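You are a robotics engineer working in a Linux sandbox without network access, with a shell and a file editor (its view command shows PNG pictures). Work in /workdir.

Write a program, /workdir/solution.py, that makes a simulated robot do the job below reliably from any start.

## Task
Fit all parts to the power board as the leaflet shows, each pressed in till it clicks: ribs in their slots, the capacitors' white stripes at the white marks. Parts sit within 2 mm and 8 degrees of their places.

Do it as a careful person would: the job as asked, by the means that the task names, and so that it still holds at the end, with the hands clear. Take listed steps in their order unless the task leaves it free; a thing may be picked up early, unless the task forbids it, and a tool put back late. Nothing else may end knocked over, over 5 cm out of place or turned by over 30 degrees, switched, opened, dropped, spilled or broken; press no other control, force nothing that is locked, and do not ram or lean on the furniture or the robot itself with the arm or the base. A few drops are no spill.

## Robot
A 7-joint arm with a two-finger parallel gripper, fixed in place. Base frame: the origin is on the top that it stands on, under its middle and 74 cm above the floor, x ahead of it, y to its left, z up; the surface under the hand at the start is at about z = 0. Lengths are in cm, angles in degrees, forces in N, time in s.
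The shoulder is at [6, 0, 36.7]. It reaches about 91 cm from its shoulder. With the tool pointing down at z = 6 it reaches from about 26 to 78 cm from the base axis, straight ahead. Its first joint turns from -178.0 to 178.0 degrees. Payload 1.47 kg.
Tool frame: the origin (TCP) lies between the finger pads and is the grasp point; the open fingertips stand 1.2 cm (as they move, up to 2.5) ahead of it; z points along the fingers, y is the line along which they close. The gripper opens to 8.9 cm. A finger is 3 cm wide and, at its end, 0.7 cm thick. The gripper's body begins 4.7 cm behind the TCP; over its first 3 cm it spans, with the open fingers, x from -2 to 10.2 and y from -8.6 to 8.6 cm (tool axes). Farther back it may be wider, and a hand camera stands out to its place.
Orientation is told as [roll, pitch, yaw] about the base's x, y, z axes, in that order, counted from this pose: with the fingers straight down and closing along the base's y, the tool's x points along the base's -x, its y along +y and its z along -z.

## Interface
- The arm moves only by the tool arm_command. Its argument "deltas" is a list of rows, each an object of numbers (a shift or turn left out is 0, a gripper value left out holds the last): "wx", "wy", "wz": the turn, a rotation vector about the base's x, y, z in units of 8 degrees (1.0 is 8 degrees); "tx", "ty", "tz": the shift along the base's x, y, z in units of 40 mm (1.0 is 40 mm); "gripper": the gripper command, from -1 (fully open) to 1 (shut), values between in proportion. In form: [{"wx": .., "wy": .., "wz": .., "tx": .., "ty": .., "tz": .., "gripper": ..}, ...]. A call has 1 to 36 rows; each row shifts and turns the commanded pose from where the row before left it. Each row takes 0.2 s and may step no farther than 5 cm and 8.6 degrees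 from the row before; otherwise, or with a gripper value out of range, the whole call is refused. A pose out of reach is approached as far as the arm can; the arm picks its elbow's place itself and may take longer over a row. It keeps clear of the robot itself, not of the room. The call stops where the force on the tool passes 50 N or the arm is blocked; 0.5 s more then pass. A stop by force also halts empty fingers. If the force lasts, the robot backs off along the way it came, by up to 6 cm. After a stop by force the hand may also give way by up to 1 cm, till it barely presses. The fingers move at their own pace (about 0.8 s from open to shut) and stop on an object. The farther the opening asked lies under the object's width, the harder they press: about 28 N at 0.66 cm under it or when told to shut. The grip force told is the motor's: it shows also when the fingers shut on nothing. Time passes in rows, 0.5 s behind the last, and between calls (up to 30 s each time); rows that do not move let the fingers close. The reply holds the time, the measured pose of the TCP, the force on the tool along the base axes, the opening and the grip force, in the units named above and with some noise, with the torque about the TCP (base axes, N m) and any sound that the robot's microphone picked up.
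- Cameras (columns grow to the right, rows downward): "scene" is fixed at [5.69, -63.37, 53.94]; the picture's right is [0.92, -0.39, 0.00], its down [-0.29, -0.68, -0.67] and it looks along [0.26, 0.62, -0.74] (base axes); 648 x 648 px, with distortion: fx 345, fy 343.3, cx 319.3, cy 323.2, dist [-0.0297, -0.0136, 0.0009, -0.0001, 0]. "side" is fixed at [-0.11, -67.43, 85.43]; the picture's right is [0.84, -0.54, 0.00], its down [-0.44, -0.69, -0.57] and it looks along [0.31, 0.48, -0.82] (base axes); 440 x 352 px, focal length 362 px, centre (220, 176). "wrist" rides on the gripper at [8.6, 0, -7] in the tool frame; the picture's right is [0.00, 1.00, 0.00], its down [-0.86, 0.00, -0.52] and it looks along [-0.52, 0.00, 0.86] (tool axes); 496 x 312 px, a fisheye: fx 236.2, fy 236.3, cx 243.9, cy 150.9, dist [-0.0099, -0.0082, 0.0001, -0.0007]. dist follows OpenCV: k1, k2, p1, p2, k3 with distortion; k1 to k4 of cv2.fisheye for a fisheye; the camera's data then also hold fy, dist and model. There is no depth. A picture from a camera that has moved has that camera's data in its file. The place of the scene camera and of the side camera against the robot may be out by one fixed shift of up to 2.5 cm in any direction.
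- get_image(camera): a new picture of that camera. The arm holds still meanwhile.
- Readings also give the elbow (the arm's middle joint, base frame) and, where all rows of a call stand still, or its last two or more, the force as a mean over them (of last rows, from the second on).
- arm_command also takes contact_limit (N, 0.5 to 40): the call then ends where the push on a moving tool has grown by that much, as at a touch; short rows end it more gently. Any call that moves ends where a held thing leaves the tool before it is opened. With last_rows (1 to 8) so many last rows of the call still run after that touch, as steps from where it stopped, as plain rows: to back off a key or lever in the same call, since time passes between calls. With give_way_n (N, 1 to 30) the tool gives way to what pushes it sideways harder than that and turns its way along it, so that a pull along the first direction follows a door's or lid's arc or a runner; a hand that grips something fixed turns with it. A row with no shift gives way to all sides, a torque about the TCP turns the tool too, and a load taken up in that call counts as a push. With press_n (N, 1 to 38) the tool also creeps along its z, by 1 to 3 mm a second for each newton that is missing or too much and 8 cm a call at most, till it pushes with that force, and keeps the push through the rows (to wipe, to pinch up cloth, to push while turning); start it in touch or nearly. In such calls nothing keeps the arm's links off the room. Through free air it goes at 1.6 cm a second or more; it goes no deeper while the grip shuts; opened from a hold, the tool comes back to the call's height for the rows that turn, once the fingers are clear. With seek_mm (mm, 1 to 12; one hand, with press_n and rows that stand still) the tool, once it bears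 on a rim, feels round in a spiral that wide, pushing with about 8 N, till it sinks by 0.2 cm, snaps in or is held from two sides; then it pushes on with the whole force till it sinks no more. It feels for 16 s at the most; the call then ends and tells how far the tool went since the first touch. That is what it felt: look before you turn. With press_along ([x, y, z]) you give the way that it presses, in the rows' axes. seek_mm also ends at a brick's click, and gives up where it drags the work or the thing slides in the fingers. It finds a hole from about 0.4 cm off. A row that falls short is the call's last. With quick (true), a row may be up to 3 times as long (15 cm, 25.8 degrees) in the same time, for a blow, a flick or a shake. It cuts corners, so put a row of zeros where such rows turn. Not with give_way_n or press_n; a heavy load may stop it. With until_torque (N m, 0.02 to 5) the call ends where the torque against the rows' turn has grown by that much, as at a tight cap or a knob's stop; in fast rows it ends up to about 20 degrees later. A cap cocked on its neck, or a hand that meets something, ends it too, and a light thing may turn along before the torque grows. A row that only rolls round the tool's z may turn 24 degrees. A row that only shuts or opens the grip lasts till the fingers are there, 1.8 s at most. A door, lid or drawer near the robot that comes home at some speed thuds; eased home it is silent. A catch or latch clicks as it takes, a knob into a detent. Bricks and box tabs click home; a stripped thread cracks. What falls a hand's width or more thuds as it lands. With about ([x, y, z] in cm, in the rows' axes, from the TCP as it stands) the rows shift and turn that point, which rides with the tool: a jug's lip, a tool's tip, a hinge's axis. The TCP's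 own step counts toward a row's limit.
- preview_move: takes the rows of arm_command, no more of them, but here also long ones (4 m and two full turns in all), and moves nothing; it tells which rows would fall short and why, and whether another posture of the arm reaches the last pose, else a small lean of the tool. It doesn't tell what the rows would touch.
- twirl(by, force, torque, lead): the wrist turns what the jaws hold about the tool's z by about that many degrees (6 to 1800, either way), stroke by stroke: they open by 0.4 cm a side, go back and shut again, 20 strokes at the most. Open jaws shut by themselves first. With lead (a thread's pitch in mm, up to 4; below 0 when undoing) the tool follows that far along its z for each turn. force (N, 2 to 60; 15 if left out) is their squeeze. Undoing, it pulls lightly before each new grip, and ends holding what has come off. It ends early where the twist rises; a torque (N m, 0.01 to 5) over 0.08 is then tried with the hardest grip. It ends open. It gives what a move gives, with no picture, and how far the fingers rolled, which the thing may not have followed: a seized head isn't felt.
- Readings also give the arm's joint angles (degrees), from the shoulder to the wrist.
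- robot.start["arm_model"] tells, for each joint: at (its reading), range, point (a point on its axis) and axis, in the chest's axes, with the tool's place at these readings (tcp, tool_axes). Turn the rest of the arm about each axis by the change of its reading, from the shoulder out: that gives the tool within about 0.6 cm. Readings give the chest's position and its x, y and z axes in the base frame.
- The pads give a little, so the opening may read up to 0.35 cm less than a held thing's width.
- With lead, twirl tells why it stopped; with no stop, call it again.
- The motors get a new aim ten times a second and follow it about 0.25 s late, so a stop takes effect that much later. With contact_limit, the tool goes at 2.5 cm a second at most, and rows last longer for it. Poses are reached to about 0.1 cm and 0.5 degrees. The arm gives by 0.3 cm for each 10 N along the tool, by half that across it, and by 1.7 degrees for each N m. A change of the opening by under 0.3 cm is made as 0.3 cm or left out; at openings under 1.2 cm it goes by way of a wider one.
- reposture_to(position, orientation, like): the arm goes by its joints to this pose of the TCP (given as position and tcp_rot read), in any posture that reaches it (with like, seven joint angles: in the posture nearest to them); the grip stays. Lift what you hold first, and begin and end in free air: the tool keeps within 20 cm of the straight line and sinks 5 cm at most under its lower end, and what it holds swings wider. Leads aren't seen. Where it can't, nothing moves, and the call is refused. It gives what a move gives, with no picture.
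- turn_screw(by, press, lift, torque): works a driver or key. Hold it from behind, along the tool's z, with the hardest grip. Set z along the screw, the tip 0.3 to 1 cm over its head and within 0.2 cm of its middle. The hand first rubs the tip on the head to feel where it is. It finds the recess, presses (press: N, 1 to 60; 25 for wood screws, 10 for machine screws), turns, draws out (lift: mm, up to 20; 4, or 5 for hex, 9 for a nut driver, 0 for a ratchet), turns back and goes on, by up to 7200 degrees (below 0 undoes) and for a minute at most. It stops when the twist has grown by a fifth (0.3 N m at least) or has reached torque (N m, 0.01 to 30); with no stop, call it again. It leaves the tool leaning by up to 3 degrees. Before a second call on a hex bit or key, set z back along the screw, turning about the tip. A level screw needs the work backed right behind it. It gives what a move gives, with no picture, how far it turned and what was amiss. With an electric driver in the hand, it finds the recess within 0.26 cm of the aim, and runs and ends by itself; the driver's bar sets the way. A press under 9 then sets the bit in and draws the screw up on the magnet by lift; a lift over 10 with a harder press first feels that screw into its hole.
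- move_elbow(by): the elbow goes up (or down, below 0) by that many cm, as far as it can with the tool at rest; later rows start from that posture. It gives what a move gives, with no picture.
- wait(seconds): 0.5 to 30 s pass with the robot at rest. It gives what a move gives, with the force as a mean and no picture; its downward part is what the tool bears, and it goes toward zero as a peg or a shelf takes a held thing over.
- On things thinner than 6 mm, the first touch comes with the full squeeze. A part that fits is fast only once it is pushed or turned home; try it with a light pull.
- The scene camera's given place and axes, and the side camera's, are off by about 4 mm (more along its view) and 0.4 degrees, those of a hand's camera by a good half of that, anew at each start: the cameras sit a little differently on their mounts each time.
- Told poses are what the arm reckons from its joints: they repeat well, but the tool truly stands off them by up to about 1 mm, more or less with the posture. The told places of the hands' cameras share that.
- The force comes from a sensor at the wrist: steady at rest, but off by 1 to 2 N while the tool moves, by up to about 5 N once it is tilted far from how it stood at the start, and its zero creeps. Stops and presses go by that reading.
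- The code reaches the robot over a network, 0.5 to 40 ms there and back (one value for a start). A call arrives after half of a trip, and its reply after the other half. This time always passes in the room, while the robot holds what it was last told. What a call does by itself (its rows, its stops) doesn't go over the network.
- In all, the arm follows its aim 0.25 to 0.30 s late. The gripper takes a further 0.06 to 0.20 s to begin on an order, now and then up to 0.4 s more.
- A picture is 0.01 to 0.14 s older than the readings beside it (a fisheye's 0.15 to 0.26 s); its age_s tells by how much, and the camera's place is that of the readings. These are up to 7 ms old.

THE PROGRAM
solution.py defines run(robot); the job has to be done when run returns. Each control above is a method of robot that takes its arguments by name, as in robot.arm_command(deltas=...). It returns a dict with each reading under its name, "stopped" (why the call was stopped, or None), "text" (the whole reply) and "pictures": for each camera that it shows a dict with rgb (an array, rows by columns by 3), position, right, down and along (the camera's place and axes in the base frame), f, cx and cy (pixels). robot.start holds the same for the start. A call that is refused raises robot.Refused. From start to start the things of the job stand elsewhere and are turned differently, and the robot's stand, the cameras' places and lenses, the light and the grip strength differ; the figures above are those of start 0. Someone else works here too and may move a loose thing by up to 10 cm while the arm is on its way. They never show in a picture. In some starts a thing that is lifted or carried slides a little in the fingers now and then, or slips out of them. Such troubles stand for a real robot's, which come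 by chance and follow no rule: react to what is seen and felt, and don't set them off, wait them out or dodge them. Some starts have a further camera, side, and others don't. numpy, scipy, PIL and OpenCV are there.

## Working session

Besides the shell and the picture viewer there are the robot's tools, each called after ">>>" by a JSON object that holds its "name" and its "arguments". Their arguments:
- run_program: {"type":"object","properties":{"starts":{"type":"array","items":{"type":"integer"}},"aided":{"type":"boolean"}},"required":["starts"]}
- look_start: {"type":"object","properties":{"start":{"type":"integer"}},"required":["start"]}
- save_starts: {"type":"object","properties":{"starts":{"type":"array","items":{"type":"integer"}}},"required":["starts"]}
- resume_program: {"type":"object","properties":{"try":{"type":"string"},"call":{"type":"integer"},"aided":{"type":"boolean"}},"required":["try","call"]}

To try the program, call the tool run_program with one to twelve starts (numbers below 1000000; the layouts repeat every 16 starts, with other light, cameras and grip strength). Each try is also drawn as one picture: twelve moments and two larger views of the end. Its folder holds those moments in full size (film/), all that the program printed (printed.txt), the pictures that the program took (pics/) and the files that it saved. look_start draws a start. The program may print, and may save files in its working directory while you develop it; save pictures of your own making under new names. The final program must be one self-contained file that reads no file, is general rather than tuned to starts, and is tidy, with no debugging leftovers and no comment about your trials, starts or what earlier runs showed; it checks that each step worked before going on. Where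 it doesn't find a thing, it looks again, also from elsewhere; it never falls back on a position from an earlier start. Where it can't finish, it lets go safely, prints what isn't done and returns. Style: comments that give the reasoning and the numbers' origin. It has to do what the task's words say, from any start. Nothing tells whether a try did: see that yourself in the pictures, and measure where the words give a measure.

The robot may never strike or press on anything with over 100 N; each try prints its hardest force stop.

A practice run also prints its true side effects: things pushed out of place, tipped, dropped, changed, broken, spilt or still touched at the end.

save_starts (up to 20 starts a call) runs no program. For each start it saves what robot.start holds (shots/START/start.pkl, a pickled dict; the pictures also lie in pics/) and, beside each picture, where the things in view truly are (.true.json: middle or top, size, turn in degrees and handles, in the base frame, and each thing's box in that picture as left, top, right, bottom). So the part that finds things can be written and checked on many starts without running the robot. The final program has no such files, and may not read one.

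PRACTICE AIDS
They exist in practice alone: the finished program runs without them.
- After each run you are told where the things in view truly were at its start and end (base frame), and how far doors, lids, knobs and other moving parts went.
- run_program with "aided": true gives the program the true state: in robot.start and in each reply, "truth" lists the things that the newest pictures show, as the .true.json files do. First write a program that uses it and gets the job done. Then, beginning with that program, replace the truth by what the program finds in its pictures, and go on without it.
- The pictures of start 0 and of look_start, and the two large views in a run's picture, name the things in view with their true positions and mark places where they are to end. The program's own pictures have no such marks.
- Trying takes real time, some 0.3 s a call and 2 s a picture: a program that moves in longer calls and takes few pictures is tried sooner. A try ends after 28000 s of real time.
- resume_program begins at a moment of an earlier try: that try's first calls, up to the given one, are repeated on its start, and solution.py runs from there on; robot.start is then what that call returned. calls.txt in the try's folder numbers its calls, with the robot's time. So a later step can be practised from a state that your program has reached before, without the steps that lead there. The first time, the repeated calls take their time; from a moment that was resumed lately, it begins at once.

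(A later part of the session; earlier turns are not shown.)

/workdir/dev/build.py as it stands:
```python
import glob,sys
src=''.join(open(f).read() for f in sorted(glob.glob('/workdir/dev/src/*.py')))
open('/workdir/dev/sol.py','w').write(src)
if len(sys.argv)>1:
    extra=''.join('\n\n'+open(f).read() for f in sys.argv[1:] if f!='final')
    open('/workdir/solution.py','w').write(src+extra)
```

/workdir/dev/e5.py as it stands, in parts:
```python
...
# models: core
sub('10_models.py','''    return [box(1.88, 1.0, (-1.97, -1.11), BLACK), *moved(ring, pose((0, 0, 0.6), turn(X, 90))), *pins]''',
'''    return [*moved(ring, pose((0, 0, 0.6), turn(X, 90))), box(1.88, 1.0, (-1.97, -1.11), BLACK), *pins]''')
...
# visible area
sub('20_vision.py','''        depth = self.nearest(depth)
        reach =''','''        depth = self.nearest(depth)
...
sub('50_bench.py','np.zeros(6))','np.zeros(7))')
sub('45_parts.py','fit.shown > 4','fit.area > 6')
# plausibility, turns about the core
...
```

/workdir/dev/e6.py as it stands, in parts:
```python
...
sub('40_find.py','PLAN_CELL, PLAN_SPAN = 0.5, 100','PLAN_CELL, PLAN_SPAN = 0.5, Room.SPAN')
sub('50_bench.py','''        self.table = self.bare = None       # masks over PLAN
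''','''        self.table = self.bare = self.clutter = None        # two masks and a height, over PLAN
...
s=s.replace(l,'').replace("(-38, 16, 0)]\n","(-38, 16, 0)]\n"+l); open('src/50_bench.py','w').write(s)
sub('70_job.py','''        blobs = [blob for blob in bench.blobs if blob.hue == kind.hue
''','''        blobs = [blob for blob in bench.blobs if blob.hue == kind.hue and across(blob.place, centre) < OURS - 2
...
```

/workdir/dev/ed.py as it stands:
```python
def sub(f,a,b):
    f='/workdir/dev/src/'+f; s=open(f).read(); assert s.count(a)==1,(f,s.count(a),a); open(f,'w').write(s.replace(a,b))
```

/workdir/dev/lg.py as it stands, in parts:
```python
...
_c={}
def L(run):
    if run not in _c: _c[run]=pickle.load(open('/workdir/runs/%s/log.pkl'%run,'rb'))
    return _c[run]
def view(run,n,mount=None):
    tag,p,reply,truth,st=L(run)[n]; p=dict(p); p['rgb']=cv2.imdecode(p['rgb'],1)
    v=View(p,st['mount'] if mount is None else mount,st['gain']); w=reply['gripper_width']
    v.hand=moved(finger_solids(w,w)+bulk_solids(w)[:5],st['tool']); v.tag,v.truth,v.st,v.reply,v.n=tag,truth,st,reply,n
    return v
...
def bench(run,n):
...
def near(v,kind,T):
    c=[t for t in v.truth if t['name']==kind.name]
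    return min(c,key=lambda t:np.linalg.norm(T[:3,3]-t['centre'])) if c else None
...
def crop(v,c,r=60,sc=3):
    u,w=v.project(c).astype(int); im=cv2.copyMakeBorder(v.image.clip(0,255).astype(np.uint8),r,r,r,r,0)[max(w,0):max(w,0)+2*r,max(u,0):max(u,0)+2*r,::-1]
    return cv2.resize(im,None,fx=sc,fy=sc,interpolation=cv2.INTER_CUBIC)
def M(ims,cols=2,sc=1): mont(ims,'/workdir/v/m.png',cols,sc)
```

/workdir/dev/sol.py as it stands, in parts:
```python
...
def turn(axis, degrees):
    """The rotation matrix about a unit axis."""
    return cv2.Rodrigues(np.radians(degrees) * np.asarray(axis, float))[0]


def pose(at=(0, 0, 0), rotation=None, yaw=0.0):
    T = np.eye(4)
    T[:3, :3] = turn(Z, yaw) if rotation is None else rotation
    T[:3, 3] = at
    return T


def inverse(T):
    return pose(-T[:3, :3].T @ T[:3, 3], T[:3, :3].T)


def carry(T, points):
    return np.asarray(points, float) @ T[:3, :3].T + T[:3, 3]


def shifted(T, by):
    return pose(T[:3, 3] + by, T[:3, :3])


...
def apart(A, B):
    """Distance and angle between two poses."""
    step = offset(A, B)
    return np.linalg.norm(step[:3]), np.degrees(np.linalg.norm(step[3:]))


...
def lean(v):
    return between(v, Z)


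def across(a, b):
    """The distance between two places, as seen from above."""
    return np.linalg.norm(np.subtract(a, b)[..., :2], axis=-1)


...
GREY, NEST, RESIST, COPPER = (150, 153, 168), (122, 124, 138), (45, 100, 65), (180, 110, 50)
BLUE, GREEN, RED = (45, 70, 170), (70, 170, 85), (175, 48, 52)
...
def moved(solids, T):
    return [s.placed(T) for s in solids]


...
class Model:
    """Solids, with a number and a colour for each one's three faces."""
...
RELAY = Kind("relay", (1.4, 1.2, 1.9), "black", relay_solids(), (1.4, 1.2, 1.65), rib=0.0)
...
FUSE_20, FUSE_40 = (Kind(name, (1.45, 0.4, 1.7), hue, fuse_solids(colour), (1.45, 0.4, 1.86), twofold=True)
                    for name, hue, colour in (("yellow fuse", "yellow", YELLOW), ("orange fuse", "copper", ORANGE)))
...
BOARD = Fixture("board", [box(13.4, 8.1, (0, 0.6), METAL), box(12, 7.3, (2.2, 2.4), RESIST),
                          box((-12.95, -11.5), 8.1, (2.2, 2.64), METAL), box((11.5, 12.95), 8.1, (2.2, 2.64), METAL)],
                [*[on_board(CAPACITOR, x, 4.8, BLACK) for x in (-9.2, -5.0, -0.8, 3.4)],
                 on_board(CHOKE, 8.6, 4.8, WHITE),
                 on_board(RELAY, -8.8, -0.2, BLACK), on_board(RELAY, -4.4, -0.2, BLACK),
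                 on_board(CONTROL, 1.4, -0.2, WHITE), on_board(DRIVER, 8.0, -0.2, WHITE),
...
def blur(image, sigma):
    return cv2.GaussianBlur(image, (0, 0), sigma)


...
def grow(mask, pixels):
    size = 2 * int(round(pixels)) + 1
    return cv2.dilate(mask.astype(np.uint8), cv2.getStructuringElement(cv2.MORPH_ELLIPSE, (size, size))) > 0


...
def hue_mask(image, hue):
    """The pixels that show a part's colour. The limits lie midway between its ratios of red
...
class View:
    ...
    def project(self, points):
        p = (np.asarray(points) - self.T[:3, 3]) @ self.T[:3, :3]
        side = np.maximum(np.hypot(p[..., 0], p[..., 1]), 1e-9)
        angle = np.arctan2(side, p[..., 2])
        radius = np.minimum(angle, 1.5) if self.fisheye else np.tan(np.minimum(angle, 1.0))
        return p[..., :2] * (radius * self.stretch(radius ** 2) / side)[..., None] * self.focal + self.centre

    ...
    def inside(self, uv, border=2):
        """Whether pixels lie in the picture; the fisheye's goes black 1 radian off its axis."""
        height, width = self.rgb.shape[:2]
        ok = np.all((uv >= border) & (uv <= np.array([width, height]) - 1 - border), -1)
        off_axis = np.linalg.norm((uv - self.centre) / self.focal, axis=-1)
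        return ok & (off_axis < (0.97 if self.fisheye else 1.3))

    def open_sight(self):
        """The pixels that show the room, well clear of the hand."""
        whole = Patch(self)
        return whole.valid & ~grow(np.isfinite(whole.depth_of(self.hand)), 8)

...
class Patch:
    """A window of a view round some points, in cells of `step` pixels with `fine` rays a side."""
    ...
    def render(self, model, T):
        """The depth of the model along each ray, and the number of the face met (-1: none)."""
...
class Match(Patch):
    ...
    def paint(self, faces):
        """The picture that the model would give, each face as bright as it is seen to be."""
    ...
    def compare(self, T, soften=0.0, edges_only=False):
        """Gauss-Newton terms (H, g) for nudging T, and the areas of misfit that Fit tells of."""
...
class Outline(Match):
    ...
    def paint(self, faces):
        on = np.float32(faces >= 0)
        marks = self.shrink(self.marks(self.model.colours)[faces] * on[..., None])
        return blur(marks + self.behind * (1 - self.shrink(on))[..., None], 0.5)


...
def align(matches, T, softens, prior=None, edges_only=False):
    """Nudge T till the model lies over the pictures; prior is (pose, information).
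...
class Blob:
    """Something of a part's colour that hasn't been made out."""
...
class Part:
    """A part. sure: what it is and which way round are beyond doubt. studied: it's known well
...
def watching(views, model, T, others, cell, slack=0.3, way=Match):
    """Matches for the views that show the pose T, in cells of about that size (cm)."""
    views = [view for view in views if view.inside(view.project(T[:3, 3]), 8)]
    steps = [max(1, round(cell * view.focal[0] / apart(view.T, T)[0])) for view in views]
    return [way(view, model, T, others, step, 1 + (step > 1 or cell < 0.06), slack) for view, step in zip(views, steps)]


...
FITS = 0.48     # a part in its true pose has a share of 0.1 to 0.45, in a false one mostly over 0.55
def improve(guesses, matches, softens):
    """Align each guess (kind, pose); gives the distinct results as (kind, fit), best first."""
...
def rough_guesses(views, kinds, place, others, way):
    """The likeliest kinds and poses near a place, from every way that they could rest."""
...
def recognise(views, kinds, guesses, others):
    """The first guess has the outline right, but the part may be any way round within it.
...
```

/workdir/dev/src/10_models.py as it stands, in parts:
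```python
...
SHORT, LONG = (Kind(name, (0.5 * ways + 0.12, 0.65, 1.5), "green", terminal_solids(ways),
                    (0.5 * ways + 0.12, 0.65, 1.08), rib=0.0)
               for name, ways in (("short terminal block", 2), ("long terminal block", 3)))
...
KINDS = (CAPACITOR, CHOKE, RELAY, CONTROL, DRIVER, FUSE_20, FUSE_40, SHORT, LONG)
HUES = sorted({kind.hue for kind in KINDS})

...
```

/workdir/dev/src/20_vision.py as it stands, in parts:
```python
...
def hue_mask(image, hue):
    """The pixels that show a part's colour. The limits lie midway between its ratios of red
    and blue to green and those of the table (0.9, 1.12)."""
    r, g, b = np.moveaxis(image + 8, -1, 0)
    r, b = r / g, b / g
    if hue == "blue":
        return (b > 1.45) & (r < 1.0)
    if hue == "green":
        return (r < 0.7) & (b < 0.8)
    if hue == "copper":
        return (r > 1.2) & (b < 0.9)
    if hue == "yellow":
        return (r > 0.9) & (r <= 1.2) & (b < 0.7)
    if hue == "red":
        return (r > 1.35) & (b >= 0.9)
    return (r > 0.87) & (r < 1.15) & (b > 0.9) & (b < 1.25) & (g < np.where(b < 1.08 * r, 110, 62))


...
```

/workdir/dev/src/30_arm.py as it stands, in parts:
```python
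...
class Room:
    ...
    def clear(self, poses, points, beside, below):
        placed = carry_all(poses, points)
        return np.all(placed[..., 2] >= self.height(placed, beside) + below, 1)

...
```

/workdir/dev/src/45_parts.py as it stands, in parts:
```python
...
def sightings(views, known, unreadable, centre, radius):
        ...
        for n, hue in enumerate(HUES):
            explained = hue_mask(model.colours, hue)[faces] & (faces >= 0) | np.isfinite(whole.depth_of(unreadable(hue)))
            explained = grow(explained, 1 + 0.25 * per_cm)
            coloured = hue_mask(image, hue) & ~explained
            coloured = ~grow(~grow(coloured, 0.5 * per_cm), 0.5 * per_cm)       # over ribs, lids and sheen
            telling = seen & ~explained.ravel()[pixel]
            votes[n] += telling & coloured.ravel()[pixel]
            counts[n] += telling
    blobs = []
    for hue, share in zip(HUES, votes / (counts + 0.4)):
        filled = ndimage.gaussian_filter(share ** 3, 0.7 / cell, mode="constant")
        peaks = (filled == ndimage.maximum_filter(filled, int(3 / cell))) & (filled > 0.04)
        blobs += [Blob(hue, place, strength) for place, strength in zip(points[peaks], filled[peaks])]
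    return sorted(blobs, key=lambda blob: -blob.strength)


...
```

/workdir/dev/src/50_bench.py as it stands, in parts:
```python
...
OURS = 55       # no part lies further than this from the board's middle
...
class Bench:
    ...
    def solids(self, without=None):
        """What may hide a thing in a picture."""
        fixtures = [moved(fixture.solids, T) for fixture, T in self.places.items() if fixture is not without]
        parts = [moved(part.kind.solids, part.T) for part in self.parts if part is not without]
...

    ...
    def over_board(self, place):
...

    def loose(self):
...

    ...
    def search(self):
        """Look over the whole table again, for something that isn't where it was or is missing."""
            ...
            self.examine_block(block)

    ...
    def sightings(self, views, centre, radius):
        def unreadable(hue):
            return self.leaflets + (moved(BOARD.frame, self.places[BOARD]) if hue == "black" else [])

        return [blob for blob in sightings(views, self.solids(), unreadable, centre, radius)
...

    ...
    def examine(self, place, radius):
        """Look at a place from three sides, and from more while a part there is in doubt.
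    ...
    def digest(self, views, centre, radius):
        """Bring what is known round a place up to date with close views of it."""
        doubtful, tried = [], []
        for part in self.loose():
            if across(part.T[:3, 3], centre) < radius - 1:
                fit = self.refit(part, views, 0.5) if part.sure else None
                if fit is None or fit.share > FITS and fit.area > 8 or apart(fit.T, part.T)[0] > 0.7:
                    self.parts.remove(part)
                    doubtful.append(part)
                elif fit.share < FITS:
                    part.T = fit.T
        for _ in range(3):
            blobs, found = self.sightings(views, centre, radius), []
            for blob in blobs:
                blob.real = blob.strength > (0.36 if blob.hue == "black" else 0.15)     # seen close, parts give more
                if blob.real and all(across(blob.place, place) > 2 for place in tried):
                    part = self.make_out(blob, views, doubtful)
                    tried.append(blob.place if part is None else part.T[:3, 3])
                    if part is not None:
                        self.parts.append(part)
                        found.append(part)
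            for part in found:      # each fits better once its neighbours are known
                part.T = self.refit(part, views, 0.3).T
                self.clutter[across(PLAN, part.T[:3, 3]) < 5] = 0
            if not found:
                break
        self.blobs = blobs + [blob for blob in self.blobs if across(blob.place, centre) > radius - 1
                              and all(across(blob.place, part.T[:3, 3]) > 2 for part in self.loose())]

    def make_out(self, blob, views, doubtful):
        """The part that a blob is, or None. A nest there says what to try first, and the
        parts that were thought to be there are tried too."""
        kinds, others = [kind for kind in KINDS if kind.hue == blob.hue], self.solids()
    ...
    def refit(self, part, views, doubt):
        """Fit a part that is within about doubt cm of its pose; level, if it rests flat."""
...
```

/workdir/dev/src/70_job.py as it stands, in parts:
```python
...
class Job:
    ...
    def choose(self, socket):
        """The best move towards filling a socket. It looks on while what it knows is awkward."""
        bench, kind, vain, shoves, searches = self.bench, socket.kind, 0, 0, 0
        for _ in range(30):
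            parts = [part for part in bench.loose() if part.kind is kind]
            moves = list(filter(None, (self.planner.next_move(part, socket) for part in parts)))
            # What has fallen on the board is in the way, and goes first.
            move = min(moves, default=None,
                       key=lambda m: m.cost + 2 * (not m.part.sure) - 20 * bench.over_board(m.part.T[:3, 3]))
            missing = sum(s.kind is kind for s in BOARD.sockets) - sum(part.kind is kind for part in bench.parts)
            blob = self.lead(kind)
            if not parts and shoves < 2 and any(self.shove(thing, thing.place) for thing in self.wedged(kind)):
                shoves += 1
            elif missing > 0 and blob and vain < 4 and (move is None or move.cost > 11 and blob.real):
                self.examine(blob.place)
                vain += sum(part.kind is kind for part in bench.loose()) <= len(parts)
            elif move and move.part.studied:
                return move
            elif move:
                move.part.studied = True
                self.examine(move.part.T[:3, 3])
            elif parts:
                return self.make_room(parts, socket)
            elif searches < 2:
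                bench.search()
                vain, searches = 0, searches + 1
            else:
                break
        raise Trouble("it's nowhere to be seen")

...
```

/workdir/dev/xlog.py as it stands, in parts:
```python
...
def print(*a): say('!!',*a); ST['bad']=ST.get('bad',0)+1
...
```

```bash
cd /workdir/dev; cat > t74.py <<'E'
from lg import *
import lg,sys
from multiprocessing import Pool
cv2.setNumThreads(1)
def sg(b,views,centre,radius,mode):
    fr=moved(BOARD.frame,b.places[BOARD])
    un=lambda hue: b.leaflets+([] if hue!='black' else fr[:1]+fr[2:] if mode==1 else [])
    return [x for x in sightings(views,b.solids(),un,centre,radius) if across(x.place,centre)<radius-1]
def one(run):
    out=[]; l=L(run)
    sets=[[n for n,e in enumerate(l) if 'inspect' in e[0]]]
    if run=='016_start31': sets.append([137,138,139])
    for ns in sets:
        if len(ns)<3: continue
        vs=[view(run,n) for n in ns]; b=bench(run,ns[0]); c=b.places[BOARD][:3,3]
        for mode in (0,):
            bl=sg(b,vs,c,16,mode)
            out.append('%s %s %s'%(run,ns,[(x.hue[:3],carry(inverse(b.places[BOARD]),x.place).round(0).tolist(),round(float(x.strength),2)) for x in bl if b.over_board(x.place) and x.strength>.1]))
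            if ns[0]==137:
                for x in bl:
                    if x.hue=='black' and x.strength>.2:
                        g=rough_guesses(vs,[RELAY],x.place,b.solids(),Outline); p,s=recognise(vs,[RELAY],g,b.solids())
                        f=align(watching(vs,RELAY,p.T,b.solids(),.07),p.T,(0,)); t=near(vs[0],RELAY,p.T)
                        out.append('   %s s %.2f sh %.2f e %.2f tilt %.0f %s'%(p.T[:3,3].round(2),s,f.share,f.edges,lean(p.T[:3,2]),(t['centre'],t['tilt'])))
    lg._c.clear(); return out
if __name__=='__main__':
    for o in sum(Pool(2).map(one,sys.argv[1:],1),[]): print(o)
E
OMP_NUM_THREADS=1 python3 t74.py 016_start{31,16,21,27,30} 015_start{0,2,4,5,7,8}
```

```text
016_start31 [137, 138, 139] [('bla', [-0.0, -2.0, 4.0], 0.57)]
   [ 36.03 -32.62   3.74] s 1.00 sh 0.79 e 0.39 tilt 44 ([36.8, -32.0, 4.2], 90)
016_start16 [158, 159, 160] [('bla', [2.0, -2.0, 3.0], 0.14), ('bla', [9.0, -2.0, 4.0], 0.13), ('bla', [-11.0, 8.0, 2.0], 0.1)]
016_start21 [136, 137, 138] [('bla', [8.0, 2.0, 5.0], 0.13), ('bla', [8.0, -1.0, 4.0], 0.12)]
016_start27 [135, 136, 137] []
016_start30 [131, 132, 133] []
015_start2 [186, 187, 188] [('bla', [6.0, -2.0, 4.0], 0.11), ('bla', [1.0, -2.0, 4.0], 0.1)]
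015_start4 [175, 176, 177] [('bla', [8.0, 1.0, 4.0], 0.12), ('bla', [1.0, -2.0, 3.0], 0.1)]
015_start7 [158, 159, 160] []
015_start8 [195, 196, 197] [('bla', [8.0, 2.0, 4.0], 0.11)]
```

```bash
cd /workdir/dev; cat > t75.py <<'E'
from lg import *
run='016_start31'; vs=[view(run,n) for n in (137,138,139)]; b=bench(run,137); c=np.array([36.8,-32,4.2])
print([t for t in vs[0].truth if t['name']=='relay'],[np.round(v.T[:3,3]-c) for v in vs])
M([crop(v,c,50,4) for v in vs],3)
l=L(run); print([(n,across(view(run,n).T[:3,3],c).round()) for n in range(100,len(l)) if view(run,n).inside(view(run,n).project(c),30) and np.linalg.norm(view(run,n).T[:3,3]-c)<26])
E
python3 t75.py
```

```text
[{'name': 'relay', 'centre': [44.8, -34.0, 4.3], 'size': [2.8, 2.6, 3.8], 'yaw': 180.0, 'tilt': 1, 'foot_top_z': [2.4, 6.2]}, {'name': 'relay', 'centre': [36.8, -32.0, 4.2], 'size': [2.8, 2.6, 3.8], 'yaw': -116.0, 'tilt': 90, 'foot_top_z': [2.4, 6.1]}] [array([  2., -13.,  14.]), array([12.,  5., 14.]), array([-7.,  7., 11.])]
[(109, np.float64(14.0)), (110, np.float64(11.0)), (111, np.float64(21.0)), (112, np.float64(10.0)), (120, np.float64(16.0)), (122, np.float64(10.0)), (134, np.float64(19.0)), (135, np.float64(20.0)), (136, np.float64(12.0)), (137, np.float64(13.0)), (138, np.float64(13.0)), (139, np.float64(10.0)), (140, np.float64(9.0)), (141, np.float64(10.0)), (142, np.float64(19.0))]
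```

View /workdir/v/m.png

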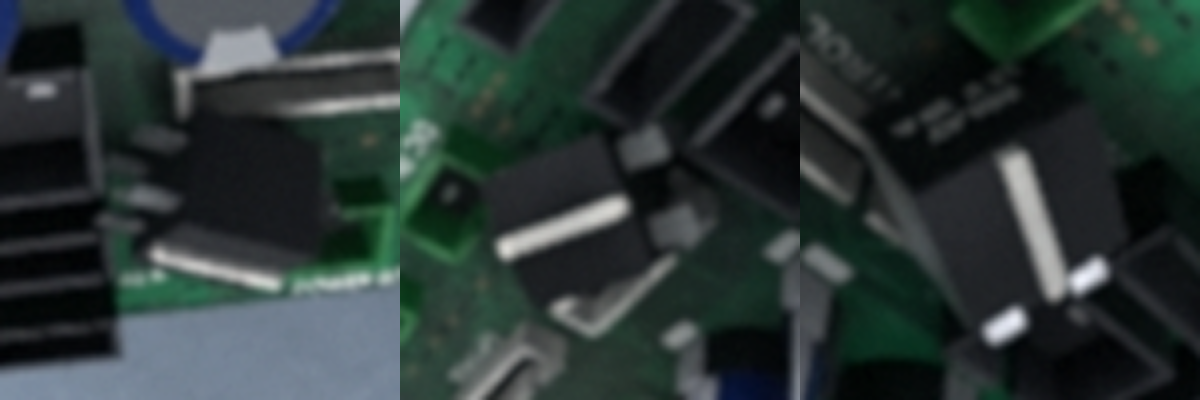

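```bash
cd /workdir/dev; cat > t75.py <<'E'
from lg import *
run='016_start31'; vs=[view(run,n) for n in (137,138,139)]; b=bench(run,137); c=np.array([36.8,-32,4.2]); o=b.solids()
def rep(tag,T):
    f=align(watching(vs,RELAY,T,o,.07),T,(.5,0,0)); print(tag,f.T[:3,3].round(2),'sh %.2f e %.2f left %.1f tilt %.0f'%(f.share,f.edges,f.left,lean(f.T[:3,2])),f.T[:3,1].round(2),f.T[:3,2].round(2)); return f.T
for way in (Outline,Match):
    for place in (c,np.array([36,-32,3.6])):
        g=rough_guesses(vs,[RELAY],place,o,way); print([x[1][:3,3].round(1) for x in g]); p,s=recognise(vs,[RELAY],g,o); T=rep(way.__name__,p.T)
ms=watching(vs,RELAY,pose(c),o,.14,.8)
fits=improve([(RELAY,pose(c,turn(Z,y)@turn(Y,90)@turn(Z,r))) for y in range(0,360,20) for r in range(0,360,30)],ms,(1,.5,0,0))
for k,f in fits[:2]: T=rep('wide',f.T)
T=fits[0][1].T; ims=[]
for m in watching(vs,RELAY,T,o,.07):
    m.compare(T); f=m.render(RELAY,T)[1]
    ims+=[cv2.resize(x.clip(0,255).astype(np.uint8)[...,::-1],(300,300)) for x in (m.image*1.5,m.paint(f)*1.5,m.behind*1.5)]
M(ims,3)
E
python3 t75.py
```

```text
[array([ 36.3, -32.4,   3.7]), array([ 36.6, -32.4,   3.6]), array([ 36.1, -31.7,   3.4])]
Outline [ 35.98 -33.01   3.47] sh 0.85 e 0.29 left 11.9 tilt 46 [-0.35  0.64 -0.68] [-0.04  0.72  0.69]
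[array([ 36.2, -32.7,   3.4]), array([ 36.3, -32.1,   3.5]), array([ 36. , -32. ,   3.5])]
Outline [ 36.51 -32.87   3.51] sh 0.75 e 0.46 left 11.2 tilt 36 [ 0.99 -0.09  0.1 ] [-0.03  0.59  0.81]
[array([ 36.8, -31.8,   4.1]), array([ 36.2, -31.6,   4.2]), array([ 36.2, -31.4,   3.9])]
Match [ 36.8  -32.06   4.17] sh 0.24 e 0.90 left 3.9 tilt 90 [0.23 0.44 0.87] [-0.89  0.45  0.01]
[array([ 36.5, -31.6,   4.1]), array([ 35.2, -31.9,   3.2]), array([ 35.7, -31. ,   3.9])]
Match [ 36.78 -32.05   4.16] sh 0.24 e 0.91 left 3.9 tilt 89 [0.24 0.44 0.87] [-0.89  0.45  0.02]
wide [ 36.81 -32.07   4.17] sh 0.24 e 0.90 left 4.0 tilt 90 [0.23 0.45 0.86] [-0.9   0.44  0.  ]
wide [ 36.37 -31.83   4.18] sh 0.51 e 0.71 left 7.5 tilt 88 [0.19 0.46 0.87] [ 0.9  -0.43  0.03]
```

View /workdir/v/m.png

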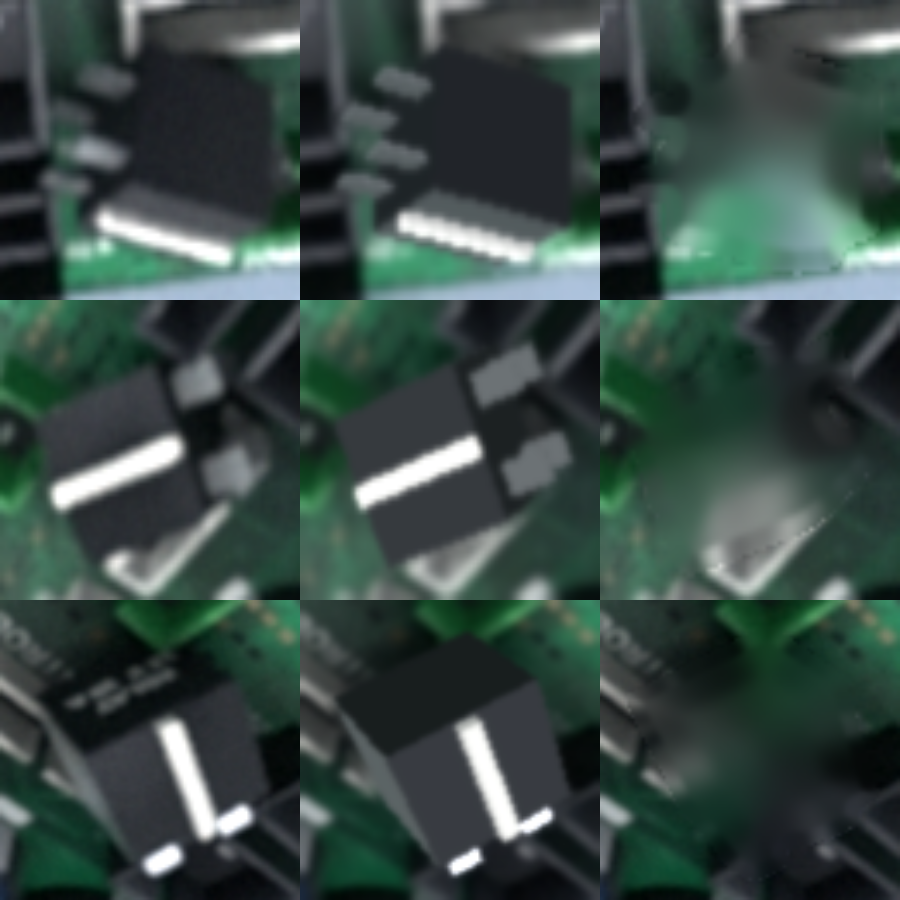

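```bash
cd /workdir/dev; rm -rf src_bak9; cp -r src src_bak9; cat > t76.py <<'E'
from lg import *
import lg
for run in ('016_start16','016_start21','016_start27','016_start30','015_start2','015_start4','015_start7','015_start8'):
    l=L(run); ns=[n for n,e in enumerate(l) if 'inspect' in e[0]]; b=bench(run,ns[0]); A=[];B=[]
    for n in ns:
        v=view(run,n); im=blur(v.image,.7)+8; w=Patch(v); m=Model(b.solids()); d,f=w.render(m,np.eye(4)); col=m.colours[f]; ok=v.open_sight()&(f>=0)
        for c,acc in ((RESIST,A),(GREEN,B)):
            k=~grow(~(np.all(col==c,-1)&ok),2)&hue_mask(im-8,'green'); acc.append(np.c_[im[k][:,2]/im[k][:,1],im[k][:,0]/im[k][:,1],im[k][:,1]])
    A,B=np.vstack(A),np.vstack(B)
    print(run,'resist b',np.percentile(A[:,0],(1,10,50)).round(2),'g',np.percentile(A[:,2],(50,90,99)).round(),'| term b',np.percentile(B[:,0],(10,50,80,95)).round(2),'g',np.percentile(B[:,2],(10,50,90)).round()); lg._c.clear()
E
python3 t76.py
```

```text
016_start16 resist b [0.69 0.73 0.77] g [ 91. 127. 141.] | term b [0.54 0.6  0.64 0.68] g [ 42.  91. 157.]
016_start21 resist b [0.69 0.72 0.77] g [ 85. 105. 120.] | term b [0.54 0.6  0.64 0.69] g [ 37.  81. 162.]
016_start27 resist b [0.68 0.73 0.77] g [ 84. 110. 122.] | term b [0.53 0.59 0.63 0.68] g [ 41.  78. 136.]
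016_start30 resist b [0.72 0.74 0.78] g [ 85. 111. 121.] | term b [0.56 0.62 0.65 0.69] g [ 40.  68. 124.]
015_start2 resist b [0.71 0.73 0.77] g [ 74.  96. 134.] | term b [0.55 0.59 0.62 0.66] g [ 43.  72. 127.]
015_start4 resist b [0.67 0.71 0.76] g [ 80. 104. 121.] | term b [0.53 0.59 0.64 0.68] g [ 35.  56. 110.]
015_start7 resist b [0.67 0.71 0.76] g [ 77. 101. 122.] | term b [0.54 0.6  0.64 0.69] g [ 37.  61. 108.]
015_start8 resist b [0.69 0.72 0.77] g [ 80. 102. 126.] | term b [0.56 0.61 0.64 0.69] g [ 41.  72. 125.]
```

```bash
cd /workdir/dev; cat > e1.py <<'E'
from ed import sub
sub('20_vision.py','''        return (r < 0.7) & (b < 0.8)
''','''        return (r < 0.7) & (b < 0.8)
    if hue == "pure green":     # midway between a terminal block's (0.6) and the bluer board's (0.75)
        return (r < 0.7) & (b < 0.66)
''')
sub('10_models.py','HUES = sorted({kind.hue for kind in KINDS})','HUES = sorted({kind.hue for kind in KINDS}) + ["pure green"]')
sub('45_parts.py','''    blobs = []
    for hue, share in zip(HUES, votes / (counts + 0.4)):
''','''    blobs, shares = [], dict(zip(HUES, votes / (counts + 0.4)))
    shares["green"] = np.maximum(shares["green"], shares.pop("pure green"))
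    for hue, share in shares.items():
''')
sub('50_bench.py','''        def unreadable(hue):
            return self.leaflets + (moved(BOARD.frame, self.places[BOARD]) if hue == "black" else [])
''','''        def unreadable(hue):        # from afar, the board's sockets and their shade run together
            return self.leaflets + (moved(BOARD.frame, self.places[BOARD]) if hue == "black" and radius == OURS else [])
''')
sub('70_job.py','''                bench.search()
                vain, searches''','''                bench.search()
                self.examine(carry(bench.places[BOARD], 4 * Z), 15)
                vain, searches''')
E
python3 e1.py; python3 build.py; cat > t74.py <<'E'
from lg import *
import lg,sys,re
from multiprocessing import Pool
cv2.setNumThreads(1)
def one(run):
    out=[]; l=L(run); mx=0
    for line in open('/workdir/runs/%s/log.txt'%run):
        m=re.search(r'EXAMINE \[(.*?)\] #(\d+)-(\d+)',line)
        if not m: continue
        place=np.array(m[1].split(),float); a=int(m[2]); b=bench(run,int(m[3]))
        if across(place,b.places[BOARD][:3,3])>24: continue
        vs=[view(run,n) for n in range(a,a+3)]
        for x in b.sightings(vs,place,12.5):
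            if b.over_board(x.place) and x.hue in('black','green') and x.strength>.25: out.append('%s %d %s %s %.2f'%(run,a,x.hue,carry(inverse(b.places[BOARD]),x.place).round(0),x.strength))
    ns=[n for n,e in enumerate(l) if 'inspect' in e[0]]
    if len(ns)==3:
        vs=[view(run,n) for n in ns]; b=bench(run,ns[0]); gone=[p for p in b.parts if p.kind in(RELAY,SHORT,LONG)][1:]
        b.parts=[p for p in b.parts if p not in gone]; b.digest(vs,b.places[BOARD][:3,3],15)
        out.append('%s refound %s left %s'%(run,[(p.kind.name[:3],p.sure,round(float(min(apart(p.T,g.T)[0] for g in gone)),1)) for p in b.loose()],[(x.hue,round(float(x.strength),2)) for x in b.blobs if x.real and b.over_board(x.place)]))
    lg._c.clear(); return out
if __name__=='__main__':
    for o in sum(Pool(2).map(one,sys.argv[1:],1),[]): print(o)
E
OMP_NUM_THREADS=1 python3 t74.py 016_start{31,16,21,27,30,25} 015_start{2,4,7,8}
```

```text
016_start31 137 black [-0. -2.  4.] 0.57
016_start31 140 black [ 0. -2.  4.] 0.46
016_start16 refound [] left []
016_start21 15 black [-13.   2.   2.] 0.27
016_start21 15 black [-13.  -5.   2.] 0.25
016_start21 refound [] left []
016_start27 39 black [13.  4.  2.] 0.28
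016_start27 90 black [13.  4.  2.] 0.28
016_start27 refound [] left []
016_start30 76 black [12. -8.  1.] 0.28
016_start30 117 black [12. -8.  1.] 0.30
016_start30 124 black [13.  1.  1.] 0.26
016_start30 refound [] left []
015_start2 106 black [ 2. -2.  4.] 0.25
015_start2 refound [] left []
015_start4 refound [('dri', np.True_, 43.2)] left []
015_start7 134 black [-12.  -8.   1.] 0.26
015_start7 149 black [-12.  -8.   1.] 0.25
015_start7 refound [] left []
015_start8 169 black [13.  6.  1.] 0.25
015_start8 refound [] left []
```

```bash
cd /workdir/dev; cat > t77.py <<'E'
from lg import *
import lg
for run in ('016_start16','016_start21','015_start2'):
    l=L(run); ns=[n for n,e in enumerate(l) if 'inspect' in e[0]]
    vs=[view(run,n) for n in ns]; b=bench(run,ns[0]); gone=[p for p in b.parts if p.kind in(RELAY,SHORT,LONG)][1:]
    b.parts=[p for p in b.parts if p not in gone]; print([p.kind.name for p in gone])
    print([(x.hue[:3],carry(inverse(b.places[BOARD]),x.place).round(0).tolist(),round(float(x.strength),2)) for x in b.sightings(vs,b.places[BOARD][:3,3],15) if b.over_board(x.place)])
    lg._c.clear()
E
python3 t77.py
```

```text
['relay', 'short terminal block', 'long terminal block']
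[('gre', [9.0, -5.0, 5.0], 0.15), ('bla', [3.0, -1.0, 3.0], 0.12), ('bla', [9.0, -2.0, 4.0], 0.12), ('bla', [-11.0, 8.0, 2.0], 0.1), ('bla', [5.0, -2.0, 6.0], 0.09), ('bla', [-1.0, 8.0, 2.0], 0.09), ('bla', [-9.0, 2.0, 6.0], 0.09), ('gre', [2.0, -5.0, 5.0], 0.09), ('bla', [9.0, 3.0, 4.0], 0.06), ('bla', [6.0, 2.0, 6.0], 0.06), ('bla', [-4.0, 8.0, 1.0], 0.05)]
['relay', 'short terminal block', 'long terminal block']
[('bla', [8.0, 1.0, 5.0], 0.12), ('bla', [8.0, -1.0, 3.0], 0.12), ('bla', [2.0, -1.0, 3.0], 0.09), ('bla', [-1.0, 8.0, 2.0], 0.08), ('gre', [2.0, -5.0, 5.0], 0.08), ('cop', [6.0, -1.0, 5.0], 0.08), ('bla', [-11.0, 8.0, 2.0], 0.07), ('gre', [7.0, -5.0, 4.0], 0.05), ('bla', [4.0, 8.0, 2.0], 0.04)]
['relay', 'short terminal block', 'long terminal block']
[('bla', [-3.0, 0.0, 5.0], 0.14), ('gre', [8.0, -4.0, 5.0], 0.12), ('bla', [1.0, -1.0, 4.0], 0.1), ('gre', [1.0, -4.0, 4.0], 0.1), ('bla', [7.0, -1.0, 4.0], 0.09), ('bla', [3.0, -3.0, 6.0], 0.08), ('bla', [7.0, 1.0, 5.0], 0.07), ('bla', [-11.0, -8.0, 2.0], 0.07)]
```

```bash
cd /workdir/dev; cat > t77.py <<'E'
from lg import *
import lg
from multiprocessing import Pool
cv2.setNumThreads(1)
def one(run):
    l=L(run); ns=[n for n,e in enumerate(l) if 'inspect' in e[0]]; out=[]
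    cal=[n for n,e in enumerate(l) if e[0].endswith('survey/look_at/look_from')]
    for tag,nn in (('full',ns),('bare',cal[:3])):
        b=bench(run,ns[0]); vs=[view(run,n,b.eye.mount) for n in nn]; gone=[p for p in b.parts if p.kind in(RELAY,SHORT,LONG)][1:]
        b.parts=[p for p in b.parts if p not in gone and tag=='full']; r=[]
        for g in gone:
            g.T=shifted(g.T,.5*Z*(tag=='bare')); p=b.make_out(Blob(g.kind.hue,g.T[:3,3],1),vs,[g]); r.append(p and (p.kind.name[:4],bool(p.sure),np.round(apart(p.T,g.T),1).tolist()))
        out.append('%s %s %s'%(run,tag,r))
    lg._c.clear(); return out
for o in sum(Pool(2).map(one,['016_start16','016_start21','016_start27','015_start2'],1),[]): print(o)
E
OMP_NUM_THREADS=1 python3 t77.py
```

```text
016_start16 full [None, ('shor', True, [0.0, 2.6]), ('long', True, [0.0, 1.3])]
016_start16 bare [None, ('shor', False, [3.1, 163.9]), ('shor', False, [2.1, 129.2])]
016_start21 full [None, ('shor', True, [0.1, 0.8]), ('long', True, [0.1, 1.7])]
016_start21 bare [None, ('shor', False, [2.6, 168.8]), ('shor', False, [2.9, 110.4])]
016_start27 full [None, ('shor', True, [0.1, 0.9]), ('long', True, [0.1, 1.3])]
016_start27 bare [None, None, ('long', False, [1.7, 76.4])]
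015_start2 full [None, ('shor', True, [0.2, 4.4]), ('long', True, [0.0, 1.0])]
015_start2 bare [('rela', False, [2.2, 172.9]), ('shor', False, [3.3, 91.9]), ('long', False, [1.6, 85.7])]
```

```bash
cd /workdir/dev; cat > t77.py <<'E'
from lg import *
import lg
from multiprocessing import Pool
cv2.setNumThreads(1)
def one(run):
    l=L(run); ns=[n for n,e in enumerate(l) if 'inspect' in e[0]]; out=[]
    cal=[n for n,e in enumerate(l) if e[0].endswith('survey/look_at/look_from')]
    for tag,nn in (('full',ns),('bare',cal[:3])):
        b=bench(run,ns[0]); vs=[view(run,n,b.eye.mount) for n in nn]; gone=[p for p in b.parts if p.kind in(RELAY,SHORT,LONG,FUSE_20)][1:]
        b.parts=[p for p in b.parts if p not in gone and tag=='full']; r=[]
        for g in gone:
            g.T=shifted(g.T,.5*Z*(tag=='bare')); f=b.refit(g,vs,.5); r.append('%s sh %.2f e %.2f a %.0f d %.1f'%(g.kind.name[:4],f.share,f.edges,f.area,apart(f.T,g.T)[0]))
        out.append('%s %s %s'%(run,tag,r))
    lg._c.clear(); return out
for o in sum(Pool(2).map(one,['016_start16','016_start21','016_start27','015_start2'],1),[]): print(o)
E
OMP_NUM_THREADS=1 python3 t77.py
```

```text
016_start16 full ['rela sh 0.46 e 0.57 a 29 d 0.0', 'yell sh 0.35 e 0.92 a 13 d 0.1', 'shor sh 0.22 e 0.87 a 15 d 0.0', 'long sh 0.20 e 0.87 a 21 d 0.0']
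016_start16 bare ['rela sh 0.62 e 0.48 a 33 d 0.2', 'yell sh 0.78 e 0.72 a 14 d 0.4', 'shor sh 0.78 e 0.39 a 15 d 0.7', 'long sh 0.89 e 0.30 a 21 d 0.5']
016_start21 full ['rela sh 0.43 e 0.59 a 30 d 0.0', 'yell sh 0.38 e 0.93 a 14 d 0.1', 'shor sh 0.25 e 0.82 a 16 d 0.1', 'long sh 0.21 e 0.85 a 22 d 0.1']
016_start21 bare ['rela sh 0.93 e 0.42 a 34 d 0.5', 'yell sh 0.98 e 0.44 a 14 d 0.1', 'shor sh 0.81 e 0.41 a 17 d 0.7', 'long sh 0.77 e 0.43 a 22 d 0.6']
016_start27 full ['rela sh 0.54 e 0.44 a 30 d 0.1', 'yell sh 0.37 e 0.92 a 14 d 0.0', 'shor sh 0.20 e 0.85 a 15 d 0.1', 'long sh 0.20 e 0.85 a 20 d 0.1']
016_start27 bare ['rela sh 0.75 e 0.43 a 35 d 0.3', 'yell sh 0.88 e 0.64 a 13 d 0.3', 'shor sh 0.82 e 0.38 a 14 d 0.6', 'long sh 0.99 e 0.40 a 19 d 0.4']
015_start2 full ['rela sh 0.59 e 0.54 a 33 d 0.1', 'yell sh 0.33 e 0.91 a 14 d 0.1', 'shor sh 0.18 e 0.89 a 16 d 0.0', 'long sh 0.18 e 0.87 a 21 d 0.0']
015_start2 bare ['rela sh 0.80 e 0.43 a 33 d 0.2', 'yell sh 1.05 e 0.41 a 9 d 0.5', 'shor sh 0.83 e 0.35 a 14 d 0.6', 'long sh 0.86 e 0.47 a 19 d 0.6']
```

```bash
cd /workdir/dev; cat > e1.py <<'E'
from ed import sub
sub('50_bench.py','''            if not found:
                break
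''','''            if not found:
                break
        for part in doubtful:       # in a socket of its own colour, a part makes no plain blob
            if self.over_board(part.T[:3, 3]) and all(apart(part.T, other.T)[0] > 2 for other in self.parts):
                fit = self.refit(part, views, 0.5)
                if fit.share < FITS + 0.12 and fit.area > 6 and apart(fit.T, part.T)[0] < 0.9:
                    self.parts.append(Part(part.kind, fit.T, True))
''')
E
python3 e1.py; python3 build.py; python3 build.py xlog.py; python3 -m pyflakes sol.py 2>/dev/null | head
```

```text
(no output)
```

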